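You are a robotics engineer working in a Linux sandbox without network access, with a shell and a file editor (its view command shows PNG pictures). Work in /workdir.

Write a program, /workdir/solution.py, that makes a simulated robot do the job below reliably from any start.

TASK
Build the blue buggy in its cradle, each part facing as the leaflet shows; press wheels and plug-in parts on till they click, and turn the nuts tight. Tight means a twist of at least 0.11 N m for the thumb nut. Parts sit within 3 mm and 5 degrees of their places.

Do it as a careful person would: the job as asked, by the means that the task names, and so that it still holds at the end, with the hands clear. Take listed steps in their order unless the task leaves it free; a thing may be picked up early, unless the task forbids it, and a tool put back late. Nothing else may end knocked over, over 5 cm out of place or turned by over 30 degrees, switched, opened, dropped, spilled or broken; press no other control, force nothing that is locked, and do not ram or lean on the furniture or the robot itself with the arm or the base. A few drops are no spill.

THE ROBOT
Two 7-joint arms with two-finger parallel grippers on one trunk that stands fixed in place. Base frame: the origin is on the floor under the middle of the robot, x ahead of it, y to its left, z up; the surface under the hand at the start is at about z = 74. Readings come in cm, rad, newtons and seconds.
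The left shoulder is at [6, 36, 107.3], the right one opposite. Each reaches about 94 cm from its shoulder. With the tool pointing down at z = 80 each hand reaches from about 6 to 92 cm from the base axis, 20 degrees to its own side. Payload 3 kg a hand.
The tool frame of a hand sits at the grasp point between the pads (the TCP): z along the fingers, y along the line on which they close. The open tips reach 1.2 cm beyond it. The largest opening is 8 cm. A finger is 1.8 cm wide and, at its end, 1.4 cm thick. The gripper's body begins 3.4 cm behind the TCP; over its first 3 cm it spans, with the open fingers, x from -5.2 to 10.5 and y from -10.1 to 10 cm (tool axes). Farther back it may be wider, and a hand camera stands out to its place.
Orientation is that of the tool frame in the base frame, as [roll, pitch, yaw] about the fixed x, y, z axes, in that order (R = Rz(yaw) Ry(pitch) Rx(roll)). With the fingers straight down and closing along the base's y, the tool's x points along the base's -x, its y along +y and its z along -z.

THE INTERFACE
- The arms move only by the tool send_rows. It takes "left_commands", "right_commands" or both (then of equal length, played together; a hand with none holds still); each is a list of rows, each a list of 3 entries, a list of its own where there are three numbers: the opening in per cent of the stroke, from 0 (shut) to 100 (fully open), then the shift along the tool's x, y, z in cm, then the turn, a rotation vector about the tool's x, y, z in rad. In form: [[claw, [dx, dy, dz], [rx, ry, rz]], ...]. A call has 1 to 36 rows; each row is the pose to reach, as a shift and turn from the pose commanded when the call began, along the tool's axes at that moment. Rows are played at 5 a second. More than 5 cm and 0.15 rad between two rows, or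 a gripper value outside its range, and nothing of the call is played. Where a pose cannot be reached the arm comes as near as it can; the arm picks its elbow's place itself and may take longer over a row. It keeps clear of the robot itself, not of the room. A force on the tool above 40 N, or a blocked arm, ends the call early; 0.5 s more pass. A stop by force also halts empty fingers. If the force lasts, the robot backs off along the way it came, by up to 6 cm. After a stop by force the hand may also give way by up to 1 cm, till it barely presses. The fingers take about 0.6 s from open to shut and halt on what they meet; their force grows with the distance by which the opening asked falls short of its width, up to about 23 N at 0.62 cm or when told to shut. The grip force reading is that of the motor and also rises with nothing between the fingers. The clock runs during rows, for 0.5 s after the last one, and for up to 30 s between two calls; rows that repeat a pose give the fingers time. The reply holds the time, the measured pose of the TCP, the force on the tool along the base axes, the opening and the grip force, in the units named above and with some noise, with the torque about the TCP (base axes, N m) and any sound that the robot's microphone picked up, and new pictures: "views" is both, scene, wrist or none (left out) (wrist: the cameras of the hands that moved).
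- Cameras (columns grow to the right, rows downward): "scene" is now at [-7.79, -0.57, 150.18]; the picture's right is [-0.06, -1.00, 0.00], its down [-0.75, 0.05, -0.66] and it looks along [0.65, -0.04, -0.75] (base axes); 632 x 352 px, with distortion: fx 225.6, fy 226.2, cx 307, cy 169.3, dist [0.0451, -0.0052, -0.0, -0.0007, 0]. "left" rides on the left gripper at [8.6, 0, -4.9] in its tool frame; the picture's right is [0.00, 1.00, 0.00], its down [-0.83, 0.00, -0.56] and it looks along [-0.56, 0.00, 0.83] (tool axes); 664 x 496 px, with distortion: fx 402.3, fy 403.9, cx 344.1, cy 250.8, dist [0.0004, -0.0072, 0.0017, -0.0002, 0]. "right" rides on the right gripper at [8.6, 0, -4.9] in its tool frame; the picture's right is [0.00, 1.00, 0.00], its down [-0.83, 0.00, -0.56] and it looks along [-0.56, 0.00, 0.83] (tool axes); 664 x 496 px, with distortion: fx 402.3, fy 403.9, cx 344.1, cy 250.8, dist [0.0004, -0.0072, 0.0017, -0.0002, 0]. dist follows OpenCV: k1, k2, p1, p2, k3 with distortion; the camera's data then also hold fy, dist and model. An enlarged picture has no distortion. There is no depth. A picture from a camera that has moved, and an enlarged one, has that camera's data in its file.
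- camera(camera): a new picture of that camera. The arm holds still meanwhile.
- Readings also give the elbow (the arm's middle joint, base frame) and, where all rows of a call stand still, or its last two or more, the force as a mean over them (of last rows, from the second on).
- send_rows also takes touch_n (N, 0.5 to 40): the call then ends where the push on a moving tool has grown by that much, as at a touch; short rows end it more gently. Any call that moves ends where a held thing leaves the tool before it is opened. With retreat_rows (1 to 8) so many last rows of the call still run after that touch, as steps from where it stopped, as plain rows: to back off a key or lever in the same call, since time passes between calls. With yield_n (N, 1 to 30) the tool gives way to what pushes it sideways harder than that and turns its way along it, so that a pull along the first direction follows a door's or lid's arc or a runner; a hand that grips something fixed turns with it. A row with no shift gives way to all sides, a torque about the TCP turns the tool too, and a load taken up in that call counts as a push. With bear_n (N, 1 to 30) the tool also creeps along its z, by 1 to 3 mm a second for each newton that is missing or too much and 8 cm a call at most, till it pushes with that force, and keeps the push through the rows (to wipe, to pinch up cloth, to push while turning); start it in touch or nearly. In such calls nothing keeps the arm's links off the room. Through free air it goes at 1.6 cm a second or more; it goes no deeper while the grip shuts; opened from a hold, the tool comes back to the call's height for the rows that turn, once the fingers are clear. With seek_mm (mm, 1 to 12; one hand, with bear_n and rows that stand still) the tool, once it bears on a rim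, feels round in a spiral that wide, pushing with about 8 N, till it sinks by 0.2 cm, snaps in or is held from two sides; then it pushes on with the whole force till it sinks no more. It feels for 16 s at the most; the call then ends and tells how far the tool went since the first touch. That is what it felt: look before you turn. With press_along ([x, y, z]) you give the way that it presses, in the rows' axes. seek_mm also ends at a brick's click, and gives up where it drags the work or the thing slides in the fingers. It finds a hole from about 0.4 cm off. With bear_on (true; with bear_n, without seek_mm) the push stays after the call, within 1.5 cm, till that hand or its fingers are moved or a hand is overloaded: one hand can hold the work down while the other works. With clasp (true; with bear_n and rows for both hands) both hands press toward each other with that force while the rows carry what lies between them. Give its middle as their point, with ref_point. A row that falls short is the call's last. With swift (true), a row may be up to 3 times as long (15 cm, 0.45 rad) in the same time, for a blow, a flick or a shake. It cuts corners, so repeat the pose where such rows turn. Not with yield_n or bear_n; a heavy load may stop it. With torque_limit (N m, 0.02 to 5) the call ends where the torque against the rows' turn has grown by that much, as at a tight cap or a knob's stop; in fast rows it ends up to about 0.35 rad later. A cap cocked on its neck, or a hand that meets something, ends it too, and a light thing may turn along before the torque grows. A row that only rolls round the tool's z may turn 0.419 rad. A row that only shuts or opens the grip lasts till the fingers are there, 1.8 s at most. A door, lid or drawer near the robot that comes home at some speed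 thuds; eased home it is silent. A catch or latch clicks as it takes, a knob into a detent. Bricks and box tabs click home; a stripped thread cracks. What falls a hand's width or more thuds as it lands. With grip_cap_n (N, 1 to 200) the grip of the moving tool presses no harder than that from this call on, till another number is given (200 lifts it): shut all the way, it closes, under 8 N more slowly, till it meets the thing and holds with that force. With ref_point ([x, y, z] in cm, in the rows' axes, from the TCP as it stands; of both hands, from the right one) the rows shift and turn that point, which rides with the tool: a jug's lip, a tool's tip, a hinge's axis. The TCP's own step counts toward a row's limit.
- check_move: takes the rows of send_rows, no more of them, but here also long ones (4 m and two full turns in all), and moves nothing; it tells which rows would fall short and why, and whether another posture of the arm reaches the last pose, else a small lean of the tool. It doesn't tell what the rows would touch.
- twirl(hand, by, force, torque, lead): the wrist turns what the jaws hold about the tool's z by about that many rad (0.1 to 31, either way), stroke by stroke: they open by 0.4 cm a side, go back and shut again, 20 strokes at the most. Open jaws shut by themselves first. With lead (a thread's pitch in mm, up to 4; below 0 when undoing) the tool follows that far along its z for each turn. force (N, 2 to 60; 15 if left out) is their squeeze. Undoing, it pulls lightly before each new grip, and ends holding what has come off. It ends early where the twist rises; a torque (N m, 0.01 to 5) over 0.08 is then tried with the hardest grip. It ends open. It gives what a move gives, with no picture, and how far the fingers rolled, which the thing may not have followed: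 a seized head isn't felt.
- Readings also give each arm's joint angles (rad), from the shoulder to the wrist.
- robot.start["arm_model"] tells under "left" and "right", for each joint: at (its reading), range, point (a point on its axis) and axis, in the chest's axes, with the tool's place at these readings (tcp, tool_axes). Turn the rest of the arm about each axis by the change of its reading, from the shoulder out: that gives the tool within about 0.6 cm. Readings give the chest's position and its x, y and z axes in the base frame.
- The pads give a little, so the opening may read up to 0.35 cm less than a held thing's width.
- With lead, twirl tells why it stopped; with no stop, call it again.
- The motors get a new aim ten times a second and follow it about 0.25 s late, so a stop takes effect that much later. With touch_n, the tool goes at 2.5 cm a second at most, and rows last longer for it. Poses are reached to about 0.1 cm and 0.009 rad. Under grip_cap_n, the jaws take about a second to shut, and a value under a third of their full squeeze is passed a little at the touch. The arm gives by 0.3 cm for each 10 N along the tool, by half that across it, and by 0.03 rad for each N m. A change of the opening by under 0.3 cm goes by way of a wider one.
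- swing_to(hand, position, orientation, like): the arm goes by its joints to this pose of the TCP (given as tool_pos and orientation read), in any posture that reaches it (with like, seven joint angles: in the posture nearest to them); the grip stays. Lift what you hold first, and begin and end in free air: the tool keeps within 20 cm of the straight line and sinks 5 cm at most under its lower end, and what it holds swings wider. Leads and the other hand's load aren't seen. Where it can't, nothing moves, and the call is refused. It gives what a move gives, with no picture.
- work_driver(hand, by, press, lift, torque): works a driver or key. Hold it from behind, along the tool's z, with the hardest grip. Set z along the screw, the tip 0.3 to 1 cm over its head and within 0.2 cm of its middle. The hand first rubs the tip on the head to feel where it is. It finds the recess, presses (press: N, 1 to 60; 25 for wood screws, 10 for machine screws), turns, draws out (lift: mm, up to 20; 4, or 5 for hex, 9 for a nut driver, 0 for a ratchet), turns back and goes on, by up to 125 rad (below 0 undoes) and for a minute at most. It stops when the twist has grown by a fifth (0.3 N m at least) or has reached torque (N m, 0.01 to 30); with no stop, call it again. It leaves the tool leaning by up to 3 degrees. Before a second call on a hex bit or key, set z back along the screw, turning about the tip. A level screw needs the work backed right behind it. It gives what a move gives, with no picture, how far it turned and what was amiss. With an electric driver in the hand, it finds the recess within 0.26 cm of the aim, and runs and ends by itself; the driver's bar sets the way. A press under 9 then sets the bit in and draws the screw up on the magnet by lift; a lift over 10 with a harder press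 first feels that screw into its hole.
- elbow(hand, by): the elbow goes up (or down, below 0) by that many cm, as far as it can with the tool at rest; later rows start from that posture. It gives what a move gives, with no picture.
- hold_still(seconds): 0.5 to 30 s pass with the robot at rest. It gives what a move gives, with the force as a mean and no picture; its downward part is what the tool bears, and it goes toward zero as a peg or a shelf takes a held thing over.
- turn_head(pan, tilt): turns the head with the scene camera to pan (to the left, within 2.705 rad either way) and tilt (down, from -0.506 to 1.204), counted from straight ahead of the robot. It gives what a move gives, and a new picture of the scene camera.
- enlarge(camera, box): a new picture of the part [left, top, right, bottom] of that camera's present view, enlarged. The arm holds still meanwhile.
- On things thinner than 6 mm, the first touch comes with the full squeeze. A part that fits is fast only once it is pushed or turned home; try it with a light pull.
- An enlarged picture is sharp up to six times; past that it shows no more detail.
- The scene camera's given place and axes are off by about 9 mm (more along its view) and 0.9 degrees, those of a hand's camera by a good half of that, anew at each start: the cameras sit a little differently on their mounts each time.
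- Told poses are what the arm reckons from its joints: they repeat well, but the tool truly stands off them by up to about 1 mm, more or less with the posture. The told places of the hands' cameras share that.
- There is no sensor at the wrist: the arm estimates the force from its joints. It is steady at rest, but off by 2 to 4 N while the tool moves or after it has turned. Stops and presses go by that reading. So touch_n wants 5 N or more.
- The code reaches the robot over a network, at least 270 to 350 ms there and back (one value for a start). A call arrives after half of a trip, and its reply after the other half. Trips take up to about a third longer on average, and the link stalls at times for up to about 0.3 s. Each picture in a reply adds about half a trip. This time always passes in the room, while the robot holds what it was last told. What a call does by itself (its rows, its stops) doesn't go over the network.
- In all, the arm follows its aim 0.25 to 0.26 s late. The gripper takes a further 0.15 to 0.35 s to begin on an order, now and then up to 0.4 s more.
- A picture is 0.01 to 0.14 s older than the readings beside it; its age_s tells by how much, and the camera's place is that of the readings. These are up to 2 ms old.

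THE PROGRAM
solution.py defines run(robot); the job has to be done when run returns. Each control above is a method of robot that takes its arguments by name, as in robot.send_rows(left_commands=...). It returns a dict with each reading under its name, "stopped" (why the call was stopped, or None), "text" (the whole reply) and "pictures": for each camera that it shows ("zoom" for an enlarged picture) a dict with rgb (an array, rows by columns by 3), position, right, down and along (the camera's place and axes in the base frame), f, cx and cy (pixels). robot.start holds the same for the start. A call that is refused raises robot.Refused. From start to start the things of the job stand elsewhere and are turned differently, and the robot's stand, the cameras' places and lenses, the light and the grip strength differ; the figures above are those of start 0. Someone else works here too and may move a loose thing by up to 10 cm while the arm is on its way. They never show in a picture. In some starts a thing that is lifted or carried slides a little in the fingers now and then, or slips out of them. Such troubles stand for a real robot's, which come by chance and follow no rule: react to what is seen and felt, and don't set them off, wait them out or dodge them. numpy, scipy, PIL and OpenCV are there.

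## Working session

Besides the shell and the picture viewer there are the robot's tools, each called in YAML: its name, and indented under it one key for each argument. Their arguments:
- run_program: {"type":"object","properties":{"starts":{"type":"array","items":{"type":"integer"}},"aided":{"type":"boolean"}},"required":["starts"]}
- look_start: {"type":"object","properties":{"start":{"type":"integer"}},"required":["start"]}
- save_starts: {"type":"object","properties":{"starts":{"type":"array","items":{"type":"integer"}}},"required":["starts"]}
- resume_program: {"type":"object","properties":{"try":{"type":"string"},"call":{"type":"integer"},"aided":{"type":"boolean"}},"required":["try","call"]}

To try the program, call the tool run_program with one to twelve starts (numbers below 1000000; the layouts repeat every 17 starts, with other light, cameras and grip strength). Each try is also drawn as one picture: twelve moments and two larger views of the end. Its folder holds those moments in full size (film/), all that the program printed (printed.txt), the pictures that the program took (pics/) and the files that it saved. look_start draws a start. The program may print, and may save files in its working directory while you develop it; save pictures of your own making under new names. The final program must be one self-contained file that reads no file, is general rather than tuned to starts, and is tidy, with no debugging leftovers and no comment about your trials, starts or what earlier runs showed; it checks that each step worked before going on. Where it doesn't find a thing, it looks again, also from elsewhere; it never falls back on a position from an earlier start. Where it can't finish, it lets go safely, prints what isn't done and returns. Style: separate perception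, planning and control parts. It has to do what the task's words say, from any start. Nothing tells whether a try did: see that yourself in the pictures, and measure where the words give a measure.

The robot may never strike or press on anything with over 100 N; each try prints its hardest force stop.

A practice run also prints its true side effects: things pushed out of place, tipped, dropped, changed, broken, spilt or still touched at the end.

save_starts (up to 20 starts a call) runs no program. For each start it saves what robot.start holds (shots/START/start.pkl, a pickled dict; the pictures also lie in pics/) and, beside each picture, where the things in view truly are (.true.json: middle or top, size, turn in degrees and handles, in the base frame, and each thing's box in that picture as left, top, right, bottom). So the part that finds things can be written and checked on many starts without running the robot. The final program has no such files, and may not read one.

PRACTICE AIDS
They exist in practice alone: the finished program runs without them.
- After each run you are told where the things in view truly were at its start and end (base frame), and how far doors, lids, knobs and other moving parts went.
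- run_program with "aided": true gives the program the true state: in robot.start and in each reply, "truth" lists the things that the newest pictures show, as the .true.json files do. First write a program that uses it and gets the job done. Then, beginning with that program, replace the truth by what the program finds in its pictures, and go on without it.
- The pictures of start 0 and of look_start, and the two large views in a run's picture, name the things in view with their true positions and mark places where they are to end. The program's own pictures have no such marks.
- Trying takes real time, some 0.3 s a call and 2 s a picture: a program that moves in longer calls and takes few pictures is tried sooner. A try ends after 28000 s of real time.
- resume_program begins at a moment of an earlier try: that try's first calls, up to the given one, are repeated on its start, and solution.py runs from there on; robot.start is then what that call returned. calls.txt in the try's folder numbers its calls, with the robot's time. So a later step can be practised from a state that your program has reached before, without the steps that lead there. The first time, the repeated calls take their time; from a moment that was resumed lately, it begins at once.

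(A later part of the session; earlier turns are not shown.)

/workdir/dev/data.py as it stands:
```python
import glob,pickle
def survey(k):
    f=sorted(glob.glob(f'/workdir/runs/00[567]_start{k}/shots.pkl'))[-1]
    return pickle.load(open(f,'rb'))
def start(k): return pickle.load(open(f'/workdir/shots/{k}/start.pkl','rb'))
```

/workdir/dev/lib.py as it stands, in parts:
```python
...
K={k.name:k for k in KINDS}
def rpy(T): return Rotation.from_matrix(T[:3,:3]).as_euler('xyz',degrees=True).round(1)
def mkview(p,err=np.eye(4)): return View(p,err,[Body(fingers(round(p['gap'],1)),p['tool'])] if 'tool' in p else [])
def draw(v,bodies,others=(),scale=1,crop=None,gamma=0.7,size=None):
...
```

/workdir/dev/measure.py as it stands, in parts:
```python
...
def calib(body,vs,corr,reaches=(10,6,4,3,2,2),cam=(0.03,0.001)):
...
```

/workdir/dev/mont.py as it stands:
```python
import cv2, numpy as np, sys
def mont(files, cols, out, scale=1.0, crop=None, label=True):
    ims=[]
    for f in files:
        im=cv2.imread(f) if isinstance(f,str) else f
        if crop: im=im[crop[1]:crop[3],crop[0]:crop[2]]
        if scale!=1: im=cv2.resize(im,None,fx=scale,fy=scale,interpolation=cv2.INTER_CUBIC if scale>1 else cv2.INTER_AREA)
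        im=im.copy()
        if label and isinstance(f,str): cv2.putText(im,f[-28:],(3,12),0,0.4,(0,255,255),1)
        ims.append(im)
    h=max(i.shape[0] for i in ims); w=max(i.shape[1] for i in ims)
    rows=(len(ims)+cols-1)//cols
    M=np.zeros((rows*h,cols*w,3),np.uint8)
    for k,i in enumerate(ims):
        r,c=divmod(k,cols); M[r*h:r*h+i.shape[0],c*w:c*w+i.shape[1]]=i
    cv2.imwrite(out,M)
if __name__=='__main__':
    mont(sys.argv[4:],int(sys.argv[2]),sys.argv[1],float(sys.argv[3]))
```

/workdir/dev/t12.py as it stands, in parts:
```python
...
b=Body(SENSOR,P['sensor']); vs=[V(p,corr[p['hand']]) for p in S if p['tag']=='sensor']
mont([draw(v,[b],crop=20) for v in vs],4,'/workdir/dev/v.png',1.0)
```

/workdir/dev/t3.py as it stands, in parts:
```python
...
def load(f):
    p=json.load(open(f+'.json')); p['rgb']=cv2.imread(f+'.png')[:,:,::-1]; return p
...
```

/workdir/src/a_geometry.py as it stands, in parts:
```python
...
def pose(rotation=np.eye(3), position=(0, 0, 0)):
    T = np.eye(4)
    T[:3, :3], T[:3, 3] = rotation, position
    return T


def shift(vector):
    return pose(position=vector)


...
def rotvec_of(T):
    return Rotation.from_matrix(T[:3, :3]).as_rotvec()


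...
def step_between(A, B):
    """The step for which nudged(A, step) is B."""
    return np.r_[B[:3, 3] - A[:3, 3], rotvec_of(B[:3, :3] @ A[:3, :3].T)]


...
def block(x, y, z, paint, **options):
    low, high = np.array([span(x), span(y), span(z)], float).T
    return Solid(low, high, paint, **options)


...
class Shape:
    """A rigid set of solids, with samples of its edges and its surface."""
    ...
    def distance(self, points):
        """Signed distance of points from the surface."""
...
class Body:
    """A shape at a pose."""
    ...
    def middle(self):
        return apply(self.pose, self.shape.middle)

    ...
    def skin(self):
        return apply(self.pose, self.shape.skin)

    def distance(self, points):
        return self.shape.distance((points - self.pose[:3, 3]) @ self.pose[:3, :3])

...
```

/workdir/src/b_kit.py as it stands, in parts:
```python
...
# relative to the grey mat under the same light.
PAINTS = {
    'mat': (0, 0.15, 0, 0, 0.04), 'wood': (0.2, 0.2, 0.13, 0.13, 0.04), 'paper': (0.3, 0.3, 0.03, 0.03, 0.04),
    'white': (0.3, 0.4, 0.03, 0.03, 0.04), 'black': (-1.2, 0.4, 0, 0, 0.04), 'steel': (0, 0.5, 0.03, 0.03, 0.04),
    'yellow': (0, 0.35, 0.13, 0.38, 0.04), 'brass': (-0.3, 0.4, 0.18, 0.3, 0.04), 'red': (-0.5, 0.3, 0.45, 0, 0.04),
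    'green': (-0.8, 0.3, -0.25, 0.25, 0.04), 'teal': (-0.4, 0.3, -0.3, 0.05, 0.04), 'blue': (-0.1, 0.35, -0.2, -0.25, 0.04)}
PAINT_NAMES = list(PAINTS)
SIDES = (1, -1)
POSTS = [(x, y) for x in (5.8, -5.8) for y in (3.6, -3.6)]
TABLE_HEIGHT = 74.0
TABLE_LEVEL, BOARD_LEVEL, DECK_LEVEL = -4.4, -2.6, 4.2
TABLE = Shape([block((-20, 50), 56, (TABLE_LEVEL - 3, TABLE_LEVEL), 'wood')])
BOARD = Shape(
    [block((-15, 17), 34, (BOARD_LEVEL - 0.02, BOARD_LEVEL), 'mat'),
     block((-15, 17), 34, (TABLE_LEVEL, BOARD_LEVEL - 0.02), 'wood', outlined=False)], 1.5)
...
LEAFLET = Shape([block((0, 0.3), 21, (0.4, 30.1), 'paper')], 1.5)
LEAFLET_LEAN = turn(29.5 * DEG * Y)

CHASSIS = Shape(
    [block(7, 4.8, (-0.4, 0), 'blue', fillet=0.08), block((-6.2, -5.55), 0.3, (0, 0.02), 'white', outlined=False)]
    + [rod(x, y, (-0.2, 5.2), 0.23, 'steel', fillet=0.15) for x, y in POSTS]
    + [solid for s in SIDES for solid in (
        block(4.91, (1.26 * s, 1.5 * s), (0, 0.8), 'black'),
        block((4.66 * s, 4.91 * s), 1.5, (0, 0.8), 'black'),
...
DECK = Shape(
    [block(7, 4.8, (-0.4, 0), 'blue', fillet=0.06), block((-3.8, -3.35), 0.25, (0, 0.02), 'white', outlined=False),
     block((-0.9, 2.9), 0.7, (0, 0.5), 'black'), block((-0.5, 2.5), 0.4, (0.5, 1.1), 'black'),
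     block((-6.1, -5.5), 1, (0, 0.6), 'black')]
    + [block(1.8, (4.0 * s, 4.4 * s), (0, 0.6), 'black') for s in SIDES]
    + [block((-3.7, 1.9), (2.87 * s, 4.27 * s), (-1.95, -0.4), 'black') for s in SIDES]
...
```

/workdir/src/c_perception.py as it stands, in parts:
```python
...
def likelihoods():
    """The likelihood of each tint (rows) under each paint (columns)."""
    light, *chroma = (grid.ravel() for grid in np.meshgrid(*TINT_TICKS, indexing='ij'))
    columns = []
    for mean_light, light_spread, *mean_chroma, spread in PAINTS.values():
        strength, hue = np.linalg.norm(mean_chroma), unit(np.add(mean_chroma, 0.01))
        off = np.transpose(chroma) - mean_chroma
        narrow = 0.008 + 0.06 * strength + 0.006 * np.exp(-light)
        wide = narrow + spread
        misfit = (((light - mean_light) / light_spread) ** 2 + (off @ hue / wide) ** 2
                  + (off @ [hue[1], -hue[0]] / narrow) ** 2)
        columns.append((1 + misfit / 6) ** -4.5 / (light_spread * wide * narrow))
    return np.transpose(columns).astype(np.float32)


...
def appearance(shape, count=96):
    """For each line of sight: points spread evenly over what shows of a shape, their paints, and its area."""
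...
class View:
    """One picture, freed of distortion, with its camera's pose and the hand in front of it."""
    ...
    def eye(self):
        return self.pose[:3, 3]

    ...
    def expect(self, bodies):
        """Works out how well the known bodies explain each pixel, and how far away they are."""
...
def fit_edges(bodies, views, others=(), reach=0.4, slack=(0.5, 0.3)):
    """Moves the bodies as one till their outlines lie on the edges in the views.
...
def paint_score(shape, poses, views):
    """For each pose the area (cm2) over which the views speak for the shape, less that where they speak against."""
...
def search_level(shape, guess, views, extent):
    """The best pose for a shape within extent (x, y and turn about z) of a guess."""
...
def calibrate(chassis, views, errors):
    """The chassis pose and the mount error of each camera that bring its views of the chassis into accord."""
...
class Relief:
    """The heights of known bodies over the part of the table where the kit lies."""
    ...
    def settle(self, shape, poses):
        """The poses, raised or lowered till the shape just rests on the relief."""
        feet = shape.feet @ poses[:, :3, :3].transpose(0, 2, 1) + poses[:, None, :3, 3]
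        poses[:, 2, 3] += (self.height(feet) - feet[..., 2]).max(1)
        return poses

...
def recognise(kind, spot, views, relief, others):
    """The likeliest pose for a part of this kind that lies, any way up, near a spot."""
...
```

```bash
cd /workdir && python - <<'E'
s=open('src/b_kit.py').read()
i=s.index('PAINTS = {'); j=s.index('PAINT_NAMES')
s=s[:i]+'''PAINTS = {
    'mat': (-0.03, 0.16, 0.003, 0.003, 0.01), 'wood': (0.15, 0.25, 0.112, 0.112, 0.015),
    'paper': (0.45, 0.3, 0.035, 0.03, 0.02), 'white': (0.25, 0.45, 0.042, 0.042, 0.015),
    'black': (-1.4, 0.5, 0, -0.01, 0.01), 'steel': (-0.05, 0.45, 0.029, 0.02, 0.025),
    'yellow': (-0.15, 0.4, 0.127, 0.298, 0.03), 'brass': (-0.3, 0.35, 0.136, 0.256, 0.005),
    'red': (-0.4, 0.3, 0.34, 0.03, 0.08), 'green': (-0.55, 0.4, -0.17, 0.16, 0.08),
    'teal': (-0.55, 0.4, -0.2, 0.06, 0.03), 'blue': (-0.1, 0.25, -0.14, -0.205, 0.03)}
'''+s[j:]
open('src/b_kit.py','w').write(s)
s=open('src/c_perception.py').read()
s=s.replace("0.008 + 0.06 * strength + 0.006 * np.exp(-light)","0.004 + 0.04 * strength + 0.01 * np.exp(-light)")
open('src/c_perception.py','w').write(s)
E
cat > dev/t14.py <<'E'
exec(open('/workdir/dev/lib.py').read())
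JIG=Shape(BOARD.solids+CHASSIS.solids[:1])
def find_jig(view):
    usual=shift((50,0,TABLE_HEIGHT-TABLE_LEVEL))
    view.expect([Body(TABLE,usual),Body(BOARD,usual)])
    view.expect([Body(TABLE,usual)])
    board=search_level(BOARD,usual,[view],(16,18,0.2))
    view.expect([Body(TABLE,board),Body(BOARD,board)])
    return board,search_level(CHASSIS,board,[view],(5,5,0.05))
out={}
for k in range(17):
    S=survey_data(k); t=time.time()
    b,c=find_jig(View(S[-1])); b0,c0=find_jig(View(start_data(k)['pictures']['scene'])); t1=time.time()
    V={h:[mkview(p) for p in S[:-1] if p['hand']==h] for h in('left','right')}; A=V['left']+V['right']
    for v in A: v.expect([Body(TABLE,c),Body(BOARD,c)])
    c1=search_level(CHASSIS,c,A,(5,5,0.1))
    c2,err,n=calibrate(c1,V,{h:np.eye(4) for h in V})
    out[k]=c2,err
    print(k,b[:2,3],c[:2,3],rpy(c)[2],'start',c0[:2,3],'|',c1[:2,3],c2[:3,3],rpy(c2),n,'%.1f %.1f'%(t1-t,time.time()-t1),*[np.r_[e[:3,3],rotvec_of(e)/DEG] for e in err.values()])
pickle.dump(out,open('/workdir/dev/calib.pkl','wb'))
E
time python dev/t14.py
```

```text
0 [55.    1.66] [55.32  2.23] -5.6 start [55.32  2.23] | [57.77  1.01] [58.03  1.04 78.38] [ 0.  -0.1  0.2] 12 0.3 1.4 [ 0.21  0.   -0.91  0.14  0.15  0.14] [ 0.49  0.46 -0.29  0.02 -0.63 -0.64]
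1 [43.87  6.58] [43.9   7.07] 2.1 start [43.9   7.07] | [43.06  5.91] [42.96  5.96 78.42] [-0.1  0.   0. ] 12 0.2 1.4 [-0.16  0.04 -0.64  0.33  0.13  0.2 ] [-0.01  0.07  0.2  -0.44  0.17  0.38]
2 [41.98  1.64] [41.99  3.53] -0.9 start [41.99  3.53] | [42.93  6.13] [43.03  6.07 78.39] [ 0. -0. -0.] 12 0.2 1.2 [-0.12  0.24 -0.45 -0.33  0.29 -0.4 ] [-0.34 -0.12 -0.24  0.16  0.19  0.14]
3 [45.17 -3.62] [44.36 -3.89] -1.0 start [44.36 -3.89] | [42.93 -3.95] [42.95 -4.02 78.38] [-0.   0.2  0.1] 12 0.2 1.4 [-0.3   0.37 -1.32  0.09  0.08 -0.23] [-0.15 -0.07  0.21 -0.16  0.16  0.02]
4 [42.03  1.05] [41.85  1.53] -1.6 start [41.85  1.53] | [43.16  1.01] [43.09  1.04 78.43] [-0. -0.  0.] 12 0.2 1.3 [-0.3   0.44  0.75 -0.16 -0.07 -0.42] [-0.37  0.05 -0.35  0.37  0.52 -0.28]
5 [42.67  4.5 ] [42.57  6.  ] -0.0 start [42.57  6.  ] | [42.98  6.23] [43.07  5.99 78.45] [-0.  -0.  -0.1] 12 0.2 1.3 [ 0.13  0.41 -0.96  0.05 -0.11 -0.17] [ 0.17  0.1   0.26 -0.12  0.18  0.66]
6 [47.13  5.85] [46.95  7.31] 1.5 start [46.95  7.31] | [48.09  5.84] [48.03  5.98 78.43] [-0.1 -0.1 -0.1] 12 0.1 1.2 [-0.25 -0.2  -0.49  0.07  0.06  0.05] [ 0.18  0.61 -0.04 -0.14  0.39 -0.16]
7 [48.15  1.77] [48.22  4.38] -2.2 start [48.22  4.38] | [48.23  5.76] [48.01  6.09 78.43] [0. 0. 0.] 12 0.2 1.3 [ 0.07 -0.38  0.03  0.23  0.23  0.09] [ 0.25  0.12 -0.34  0.18 -0.03  0.13]
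8 [51.8  -4.68] [51.3  -4.92] -0.1 start [51.3  -4.92] | [47.83 -4.25] [48.06 -3.95 78.41] [-0.  -0.1  0.1] 12 0.2 1.3 [ 0.23  0.09 -0.08 -0.43  0.52  0.44] [-0.01  0.4  -0.08  0.02  0.26 -0.57]
9 [57.21  9.26] [53.38  9.76] -1.1 start [53.38  9.76] | [57.42 11.28] [57.98 11.03 78.37] [-0.   0.   0.1] 12 0.2 1.3 [-0.29  0.68 -0.02  0.21 -0.3  -0.12] [ 0.17  0.59 -0.73 -0.09  0.2  -0.47]
10 [54.79  8.1 ] [55.06 11.21] -5.0 start [55.06 11.21] | [53.01 10.76] [53.   10.96 78.4 ] [-0.  0.  0.] 12 0.2 1.2 [ 0.38  0.63  0.43  1.12 -0.4  -0.11] [-0.05 -0.48 -0.81 -0.17  0.09 -0.19]
11 [42.7  -2.14] [42.79  1.43] -5.9 start [42.79  1.43] | [43.08  0.88] [43.02  1.03 78.41] [-0.  -0.   0.1] 12 0.2 1.3 [-0.12 -0.33 -0.69  0.25  0.08 -0.86] [-0.32 -0.21 -0.64 -0.66  0.49 -0.06]
12 [50.39 -4.28] [51.04 -4.12] 2.3 start [51.04 -4.12] | [53.35 -4.  ] [53.06 -4.   78.42] [-0. -0.  0.] 12 0.2 1.2 [ 0.15 -0.06  0.83  0.27  0.5   0.08] [-0.22 -0.06 -0.18  0.21 -0.31  0.11]
13 [43.99 -8.15] [43.1  -7.66] -1.1 start [43.1  -7.66] | [43.42 -8.83] [43.02 -8.94 78.39] [ 0.  -0.   0.2] 12 0.2 1.2 [ 0.31 -0.51 -0.93 -0.03  0.15 -0.06] [ 0.36 -0.19 -1.44  0.24  0.26 -0.37]
14 [43.39  5.04] [43.44  6.21] -0.2 start [43.44  6.21] | [43.29  6.3 ] [43.08  5.93 78.43] [-0.1 -0.  -0.1] 12 0.2 1.2 [-0.49  0.31 -0.91  0.24  0.12  0.2 ] [ 0.24  0.22 -0.47  0.25  0.27  0.2 ]
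15 [49.88  1.18] [49.52  1.39] -5.3 start [49.52  1.39] | [47.48  1.55] [48.01  1.04 78.38] [-0.1  0.   0. ] 12 0.1 1.2 [-0.29  0.6  -0.4  -0.09  0.05  0.36] [-0.47  0.4   0.05  0.13 -0.32  0.45]
16 [50.48  6.01] [50.19  5.94] -2.5 start [50.19  5.94] | [48.63  6.33] [48.    5.95 78.38] [-0.  -0.   0.1] 12 0.1 1.2 [-0.15  0.72 -0.81  0.3   0.11  0.42] [ 0.07 -0.13  0.21  0.78 -0.3  -0.06]
real	0m25.250s
user	0m24.502s
sys	0m0.359s
```

```bash
cd /workdir && cat > dev/t15.py <<'E'
exec(open('/workdir/dev/lib.py').read())
S=survey_data(7)
print(S[0]['read']['truth'][0:3])
for k in range(17):
    T={}
    for p in survey_data(k)[:-1]:
        for t in p['read']['truth']: T[(t['name'],tuple(np.round(t['centre'],0)))]=t
    from collections import Counter
    print(k,dict(Counter(n for n,_ in T)))
E
python dev/t15.py | cut -c1-900 | head -8
```

```text
[{'name': 'drive motor', 'centre': [41.6, 19.4, 76.9], 'size': [2.2, 6.4, 3.1], 'yaw': 5.0, 'tilt': 90, 'foot_top_z': [75.8, 78.0]}, {'name': 'drive motor', 'centre': [41.6, -7.3, 76.9], 'size': [2.2, 6.4, 3.1], 'yaw': 175.0, 'tilt': 90, 'foot_top_z': [75.8, 78.0]}, {'name': 'buggy battery', 'centre': [35.7, 41.8, 77.0], 'size': [2.4, 9.2, 3.3], 'yaw': 16.0, 'tilt': 17, 'foot_top_z': [74.0, 80.0]}]
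0 {'drive motor': 2, 'buggy battery': 1, 'deck spacer': 4, 'upper deck': 1, 'drive wheel': 2, 'thumb nut': 4, 'computer board': 1, 'driver board': 1}
1 {'drive motor': 2, 'buggy battery': 1, 'deck spacer': 4, 'upper deck': 1, 'drive wheel': 2, 'thumb nut': 4, 'computer board': 1, 'driver board': 1}
2 {'drive motor': 2, 'buggy battery': 1, 'deck spacer': 4, 'upper deck': 1, 'drive wheel': 2, 'thumb nut': 4, 'computer board': 1, 'driver board': 1}
3 {'drive motor': 2, 'buggy battery': 1, 'deck spacer': 4, 'upper deck': 1, 'drive wheel': 2, 'thumb nut': 4, 'computer board': 1, 'driver board': 1}
4 {'drive motor': 2, 'buggy battery': 1, 'deck spacer': 4, 'upper deck': 1, 'drive wheel': 2, 'thumb nut': 4, 'computer board': 1, 'driver board': 1}
5 {'drive motor': 2, 'buggy battery': 1, 'deck spacer': 4, 'upper deck': 1, 'drive wheel': 2, 'thumb nut': 4, 'computer board': 1, 'driver board': 1}
6 {'drive motor': 2, 'buggy battery': 1, 'deck spacer': 4, 'upper deck': 1, 'drive wheel': 2, 'thumb nut': 4, 'computer board': 1, 'driver board': 1}
```

```bash
cd /workdir && cat > src/cc_world.py <<'E'


def find_chassis(view):
    """The rough pose of the chassis in a picture of the whole table."""
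    ahead = shift((50, 0, TABLE_HEIGHT - TABLE_LEVEL))
    view.expect([Body(TABLE, ahead), Body(BOARD, ahead)])
    view.expect([Body(TABLE, ahead)])
    board = search_level(BOARD, ahead, [view], (18, 22, 0.2))
    view.expect([Body(TABLE, board), Body(BOARD, board)])
    return search_level(CHASSIS, shift(board[:3, 3]), [view], (5, 5, 0.05))


def overlap(a, b):
    """How deep the surface of one body reaches into another."""
    if np.linalg.norm(a.middle - b.middle) > a.shape.radius + b.shape.radius:
        return -np.inf
    return -b.distance(a.skin).min()


class World:
    """What the robot knows: the board with its cradle, the leaflet, the buggy so far and the loose parts."""

    GOOD = 0.62

    def __init__(self, chassis):
        self.board = chassis
        self.buggy = [Body(CHASSIS, chassis)]
        self.leaflet = []
        self.loose = []

    @property
    def chassis(self):
        return self.buggy[0].pose

    def fixtures(self):
        return [Body(shape, self.board) for shape in (TABLE, BOARD, CRADLE, PEGS)] + self.leaflet

    def bodies(self, without=None):
        return [body for body in self.fixtures() + self.buggy + self.loose if body is not without]

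    def find_board(self, views):
        jig = [Body(BOARD, self.board), Body(CRADLE, self.board)]
        fit_edges(jig, views, self.buggy + self.loose, 0.5, (0.3, 0.3, 0.03, 1e-3, 1e-3, 0.02))
        self.board = jig[0].pose

    def find_leaflet(self, views):
        self.leaflet = []
        for view in views:
            view.expect(self.bodies())
        behind = self.board @ shift((24, 0, TABLE_LEVEL)) @ LEAFLET_LEAN
        leaflet = Body(LEAFLET, search_level(LEAFLET, behind, views, (8, 25, 0.25)))
        self.leaflet = [leaflet]
        return fit_edges([leaflet], views, self.buggy, 1.5, (2, 2, 0.02, 1e-3, 1e-3, 0.1)).agreement

    def take_stock(self, kind, count, views):
        """Looks for parts of a kind till that many are known, and tells whether they are."""
        tried = []
        while (missing := count - sum(part.kind is kind for part in self.loose)) > 0:
            known = self.bodies()
            for view in views:
                view.expect(known)
            relief = Relief(known, self.board[:3, 3])
            spots = [spot for spot in relief.spots(kind, views)[0]
                     if all(np.linalg.norm(spot - other) > 1 for other in tried)][:missing + 2]
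            if not spots or len(tried) > count + 5:
                return False
            tried += spots
            parts = [recognise(kind, spot, views, relief, known) for spot in spots]
            self.log = getattr(self, 'log', []) + parts
            for part in sorted(parts, key=lambda part: -part.quality):
                if missing and part.quality > self.GOOD and all(overlap(part, body) < 0.35 for body in self.bodies()):
                    self.loose.append(part)
                    missing -= 1
        return True
E
cat >> dev/lib.py <<'E'
NAMES={'drive motor':'motor','buggy battery':'battery','deck spacer':'spacer','upper deck':'deck','drive wheel':'wheel','thumb nut':'nut','computer board':'computer','driver board':'driver','range finder':'sensor','light bar':'strip'}
def truths(shots):
    T={}
    for p in shots:
        for t in p.get('read',{}).get('truth',[]): T[(t['name'],tuple(np.round(t['centre'],0)))]=t
    return [dict(t,kind=NAMES[t['name']]) for t in T.values()]
def versus(part,T):
    c=[t for t in T if t['kind']==part.kind.name]; tilt=np.arccos(np.clip(part.pose[2,2],-1,1))/DEG
    s='%-8s %s tilt %3.0f yaw %4.0f q %.2f (%.2f %.2f)'%(part.kind.name,part.middle.round(1),tilt,rpy(part.pose)[2],part.quality,*getattr(part,'why',(0,0)))
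    if not c: return s,0,0
    t=min(c,key=lambda t:np.linalg.norm(t['centre']-part.middle)); d=np.linalg.norm(t['centre']-part.middle); tt=t.get('tilt',0)
    z=part.skin[:,2]; dz=np.abs([z.min(),z.max()]-np.array(t['foot_top_z'])).max() if 'foot_top_z' in t else 0
    return s+' | d %.2f dz %.2f tilt %s'%(d,dz,tt),d,dz
E
cat > dev/t16.py <<'E'
exec(open('/workdir/dev/lib.py').read())
CAL=pickle.load(open('/workdir/dev/calib.pkl','rb'))
for k in map(int,sys.argv[1:]):
    S=survey_data(k)[:-1]; c,err=CAL[k]; t=time.time(); T=truths(S)
    V=[mkview(p,err[p['hand']]) for p in S]
    w=World(c); w.find_board(V); a=w.find_leaflet(V)
    print('==',k,'board',step_between(c,w.board)[:3],rpy(w.board),'leaflet',w.leaflet[0].pose[:3,3]-c[:3,3],rpy(w.leaflet[0].pose),'%.2f'%a,'%.1fs'%(time.time()-t))
    for kind in sorted(KINDS,key=lambda k:-appearance(k.shape)[2].mean()):
        w.log=[]; ok=w.take_stock(kind,len(kind.seats),V)
        if not ok: print('MISSING',kind.name)
        for p in w.log: print('  +' if p in w.loose else '  -',versus(p,T)[0])
    print('%.1fs'%(time.time()-t))
    pickle.dump((c,err,w.board,w.leaflet[0].pose,[(p.kind.name,p.pose) for p in w.loose]),open(f'/workdir/dev/stock{k}.pkl','wb'))
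E
time python dev/t16.py 0
```

```text
== 0 board [-0.01 -0.01 -0.01] [-0.  -0.1  0.1] leaflet [32.49 -4.82 -4.37] [-0.  29.4 11.6] 0.30 1.2s
MISSING deck
  - deck     [ 59.6 -18.2  84.1] tilt  94 yaw   38 q 0.13 (0.16 -0.07) | d 9.57 dz 13.40 tilt 0
  - deck     [ 66.3 -13.5  80.3] tilt  32 yaw   -9 q 0.27 (0.27 0.00) | d 3.17 dz 5.92 tilt 0
  - deck     [ 83.8 -19.   80.3] tilt  60 yaw  -41 q 0.30 (0.34 -0.10) | d 19.62 dz 7.81 tilt 0
  - deck     [85.2 -2.1 78.4] tilt  37 yaw  178 q 0.25 (0.32 -0.18) | d 23.46 dz 4.48 tilt 0
  + battery  [45.   6.1 77.4] tilt   1 yaw -106 q 0.98 (0.74 0.59) | d 0.04 dz 0.07 tilt 0
  - battery  [79.1 11.5 75.6] tilt  95 yaw   86 q 0.58 (0.46 0.29) | d 34.57 dz 2.30 tilt 0
  - battery  [ 82.6 -22.2  76.3] tilt  31 yaw  -68 q 0.47 (0.38 0.22) | d 47.10 dz 2.14 tilt 0
  + computer [46.3 -4.5 76.8] tilt   0 yaw -110 q 0.83 (0.71 0.32) | d 0.05 dz 0.10 tilt 0
  - computer [ 83.1 -17.2  77.3] tilt  75 yaw  -69 q 0.42 (0.40 0.05) | d 38.98 dz 2.77 tilt 0
  - computer [ 70.6 -36.6  77.6] tilt 100 yaw  136 q 0.12 (0.25 -0.32) | d 40.24 dz 3.38 tilt 0
  + wheel    [79.1 33.2 74.6] tilt   0 yaw  -33 q 0.92 (0.73 0.48) | d 0.28 dz 0.16 tilt 0
  - wheel    [ 49.8 -11.3  78.7] tilt  93 yaw   16 q 0.09 (0.20 -0.26) | d 26.22 dz 4.11 tilt 21
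  - wheel    [50.5 13.6 78.7] tilt 121 yaw  -98 q 0.17 (0.28 -0.26) | d 34.63 dz 5.90 tilt 0
  + wheel    [ 60.6 -35.   75.2] tilt  21 yaw   87 q 1.06 (0.87 0.49) | d 0.15 dz 0.71 tilt 21
  + motor    [ 51.6 -12.4  77. ] tilt 179 yaw   -0 q 0.97 (0.70 0.68) | d 0.12 dz 0.08 tilt 90
  + motor    [51.6 14.4 76.9] tilt   1 yaw    0 q 0.97 (0.72 0.63) | d 0.02 dz 0.04 tilt 90
  - motor    [58.7 24.9 79.1] tilt 101 yaw  102 q 0.13 (0.24 -0.27) | d 12.88 dz 4.33 tilt 90
  - motor    [54.1 19.7 78.9] tilt  89 yaw  -36 q 0.12 (0.23 -0.27) | d 6.16 dz 4.22 tilt 90
  + driver   [ 45.8 -22.9  77. ] tilt   1 yaw  174 q 0.91 (0.73 0.45) | d 0.10 dz 0.06 tilt 0
  - driver   [ 82.9 -16.5  76.7] tilt 104 yaw  149 q 0.52 (0.45 0.18) | d 37.68 dz 1.77 tilt 0
  - driver   [ 66.5 -14.   77.6] tilt  98 yaw  180 q 0.22 (0.24 -0.06) | d 22.51 dz 1.28 tilt 0
  + sensor   [ 72.  -36.2  75.4] tilt   1 yaw  109 q 0.98 (0.76 0.55)
  - sensor   [ 82.5 -17.5  76.6] tilt 133 yaw -170 q 0.55 (0.49 0.16)
  - sensor   [ 70.2 -32.   77.5] tilt 168 yaw   45 q 0.03 (0.20 -0.43)
  + strip    [78.  12.8 75.1] tilt  76 yaw  -94 q 0.82 (0.49 0.81)
  - strip    [ 82.2 -23.5  75.3] tilt  90 yaw  -89 q 0.62 (0.38 0.60)
  + strip    [69.2  2.9 76.5] tilt 163 yaw    4 q 0.86 (0.71 0.37)
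  - strip    [79.2  0.  75.8] tilt 160 yaw   93 q 0.62 (0.44 0.44)
  - spacer   [ 83.3 -25.3  75.7] tilt 137 yaw  114 q 0.59 (0.37 0.54) | d 23.98 dz 2.14 tilt 0
  + spacer   [78.5 13.  77.1] tilt  67 yaw -172 q 0.62 (0.48 0.35) | d 21.47 dz 1.25 tilt 0
  + spacer   [41.9 28.2 76.2] tilt  17 yaw -117 q 0.66 (0.58 0.22) | d 0.57 dz 0.39 tilt 0
  + spacer   [44.3 25.9 77.8] tilt   1 yaw   20 q 0.74 (0.67 0.19) | d 0.14 dz 0.07 tilt 0
  + spacer   [69.  -6.2 77.8] tilt   1 yaw  -87 q 0.98 (0.79 0.48) | d 0.12 dz 0.06 tilt 0
  - spacer   [79.9  0.3 75.8] tilt 133 yaw -153 q 0.60 (0.40 0.51) | d 12.92 dz 2.06 tilt 0
  + nut      [53.4 19.9 76.4] tilt   1 yaw -138 q 1.14 (0.80 0.87) | d 0.09 dz 0.03 tilt 0
  + nut      [45.6 17.4 76.4] tilt   0 yaw  146 q 1.15 (0.79 0.89) | d 0.08 dz 0.03 tilt 0
  + nut      [58.1 24.2 76.4] tilt   0 yaw    4 q 1.11 (0.76 0.88) | d 0.11 dz 0.04 tilt 0
  + nut      [58.9 33.6 76.5] tilt   2 yaw   28 q 0.92 (0.65 0.67) | d 0.20 dz 0.15 tilt 0
  - nut      [35.6 31.1 75.1] tilt 129 yaw   75 q 0.49 (0.18 0.77) | d 17.11 dz 1.89 tilt 0
  - nut      [31.3 27.2 74.9] tilt  41 yaw   93 q 0.42 (0.01 1.02) | d 17.45 dz 1.79 tilt 0
15.4s
real	0m16.156s
user	0m15.918s
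sys	0m0.178s
```

```bash
cd /workdir && python - <<'E'
s=open('src/cc_world.py').read()
i=s.index('    def find_leaflet'); j=s.index('    def take_stock')
s=s[:i]+'''    def find_leaflet(self, views):
        for view in views:
            view.expect([Body(BOARD, self.board), *self.buggy])
        behind = self.board @ shift((24, 0, TABLE_LEVEL)) @ LEAFLET_LEAN
        self.leaflet = [Body(LEAFLET, search_level(LEAFLET_FOOT, behind, views, (8, 25, 0.25)))]
        return fit_edges(self.leaflet, views, self.buggy, 1.5, (2, 2, 0.02, 1e-3, 1e-3, 0.1)).agreement

'''+s[j:]
open('src/cc_world.py','w').write(s)
s=open('src/b_kit.py').read()
s=s.replace("LEAFLET_LEAN =","LEAFLET_FOOT = Shape([block((0, 0.3), 21, (0.4, 4), 'paper'), block((0.1, 0.2), 25, (-3, 4), 'wood')])\nLEAFLET_LEAN =")
open('src/b_kit.py','w').write(s)
E
cat > dev/t17.py <<'E'
exec(open('/workdir/dev/lib.py').read())
CAL=pickle.load(open('/workdir/dev/calib.pkl','rb'))
for k in range(17):
    S=survey_data(k)[:-1]; c,err=CAL[k]; t=time.time(); T=truths(S)
    V=[mkview(p,err[p['hand']]) for p in S]
    w=World(c); w.find_board(V); a=w.find_leaflet(V)
    print('==',k,'board',step_between(c,w.board)[:3],rpy(w.board),'leaflet',w.leaflet[0].pose[:3,3]-c[:3,3],rpy(w.leaflet[0].pose),'%.2f'%a,'%.1fs'%(time.time()-t))
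    if k==0:
        for v in V: v.expect(w.bodies())
        P=shift((65.02,-13.98,77.75))
        print([paint_score(DECK,P[None],[v])[0].round() for v in V])
        R=Relief(w.bodies(),c[:3,3]); print(R.settle(DECK,P[None].copy())[0,:3,3],R.spots(K['deck'],V))
        ims=[]
        for v in V[6:]:
            L=likelihoods()[v.tints]; e=(L[...,PAINT_NAMES.index('blue')]-v.backdrop)/(L[...,PAINT_NAMES.index('blue')]+v.backdrop)
            ims+=[draw(v,w.leaflet),cv2.cvtColor(np.uint8(127+127*e[::-1,::-1]),cv2.COLOR_GRAY2BGR)]
        mont(ims,4,'/workdir/dev/v.png',0.5)
E
time python dev/t17.py
```

```text
== 0 board [-0.01 -0.01 -0.01] [-0.  -0.1  0.1] leaflet [21.26 -7.29 -4.34] [ 0.  29.4  6.8] 0.69 1.0s
[np.float64(0.0), np.float64(55.0), np.float64(11.0), np.float64(85.0), np.float64(44.0), np.float64(0.0), np.float64(81.0), np.float64(17.0), np.float64(75.0), np.float64(-47.0), np.float64(32.0), np.float64(71.0)]
[ 65.02 -13.98  77.74] (array([[ 70.03, -14.46,  76.8 ],
       [ 61.53, -14.71,  76.78],
       [ 81.78, -16.96,  76.68],
       [ 79.78,  -0.71,  76.59]]), array([0.37, 0.32, 0.1 , 0.07], dtype=float32))
== 1 board [-0.   -0.    0.01] [-0.1  0.   0.1] leaflet [21.08 -2.07 -4.38] [-0.1 29.5  2.5] 0.69 0.9s
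== 2 board [-0.02  0.   -0.  ] [ 0.  -0.1 -0. ] leaflet [20.94 -7.36 -4.36] [ 0.  29.4 -3.9] 0.76 0.8s
== 3 board [-0.02 -0.01  0.  ] [-0.   0.2  0. ] leaflet [22.84  1.47 -4.44] [-0.1 29.7 -7. ] 0.79 0.8s
== 4 board [-0.02 -0.04 -0.03] [ 0. -0. -0.] leaflet [20.46 -5.45 -4.39] [ 0.  29.5  4.4] 0.70 0.8s
== 5 board [-0.02 -0.    0.01] [-0.  -0.1 -0.1] leaflet [20.46 -1.28 -4.34] [-0.  29.4 -5.3] 0.75 0.8s
== 6 board [-0.01 -0.   -0.  ] [-0.1 -0.1 -0.1] leaflet [23.22 -1.89 -4.34] [-0.1 29.4  8.1] 0.77 0.8s
== 7 board [-0.    0.01  0.  ] [0.1 0.  0. ] leaflet [22.34 -4.34 -4.38] [ 0.1 29.5  2.1] 0.75 0.8s
== 8 board [-0.03 -0.   -0.02] [ 0.  -0.1  0. ] leaflet [22.04 -4.92 -4.33] [ 0.  29.4 -1.5] 0.74 0.8s
== 9 board [-0.02 -0.02  0.01] [-0.   0.   0.1] leaflet [22.27 -3.55 -4.37] [-0.  29.5 10.7] 0.74 0.8s
== 10 board [-0.04 -0.01  0.01] [-0.  -0.   0.1] leaflet [22.56  4.99 -4.36] [-0.  29.5 -5.1] 0.74 0.8s
== 11 board [-0.02 -0.   -0.  ] [-0.1 -0.   0.1] leaflet [23.02  3.75 -4.36] [ -0.1  29.5 -11.9] 0.75 0.8s
== 12 board [-0.04 -0.01  0.  ] [-0.  -0.1  0. ] leaflet [21.82 -0.04 -4.33] [-0.  29.5  5.1] 0.83 0.8s
== 13 board [ 0.01 -0.02  0.  ] [ 0.  -0.   0.1] leaflet [22.54  4.11 -4.35] [-0.  29.5 -1.5] 0.76 0.9s
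== 14 board [-0.02  0.01  0.02] [-0.1 -0.  -0.1] leaflet [20.21  1.11 -4.35] [-0.2 29.5 -4. ] 0.71 0.8s
== 15 board [-0.01 -0.01 -0.  ] [-0.1  0.   0. ] leaflet [21.44  1.41 -4.37] [-0.1 29.5  0.1] 0.80 0.8s
== 16 board [-0.03  0.    0.01] [0. 0. 0.] leaflet [23.03 -1.19 -4.37] [ 0.  29.5 -3.7] 0.71 0.8s
real	0m15.654s
user	0m15.458s
sys	0m0.170s
```

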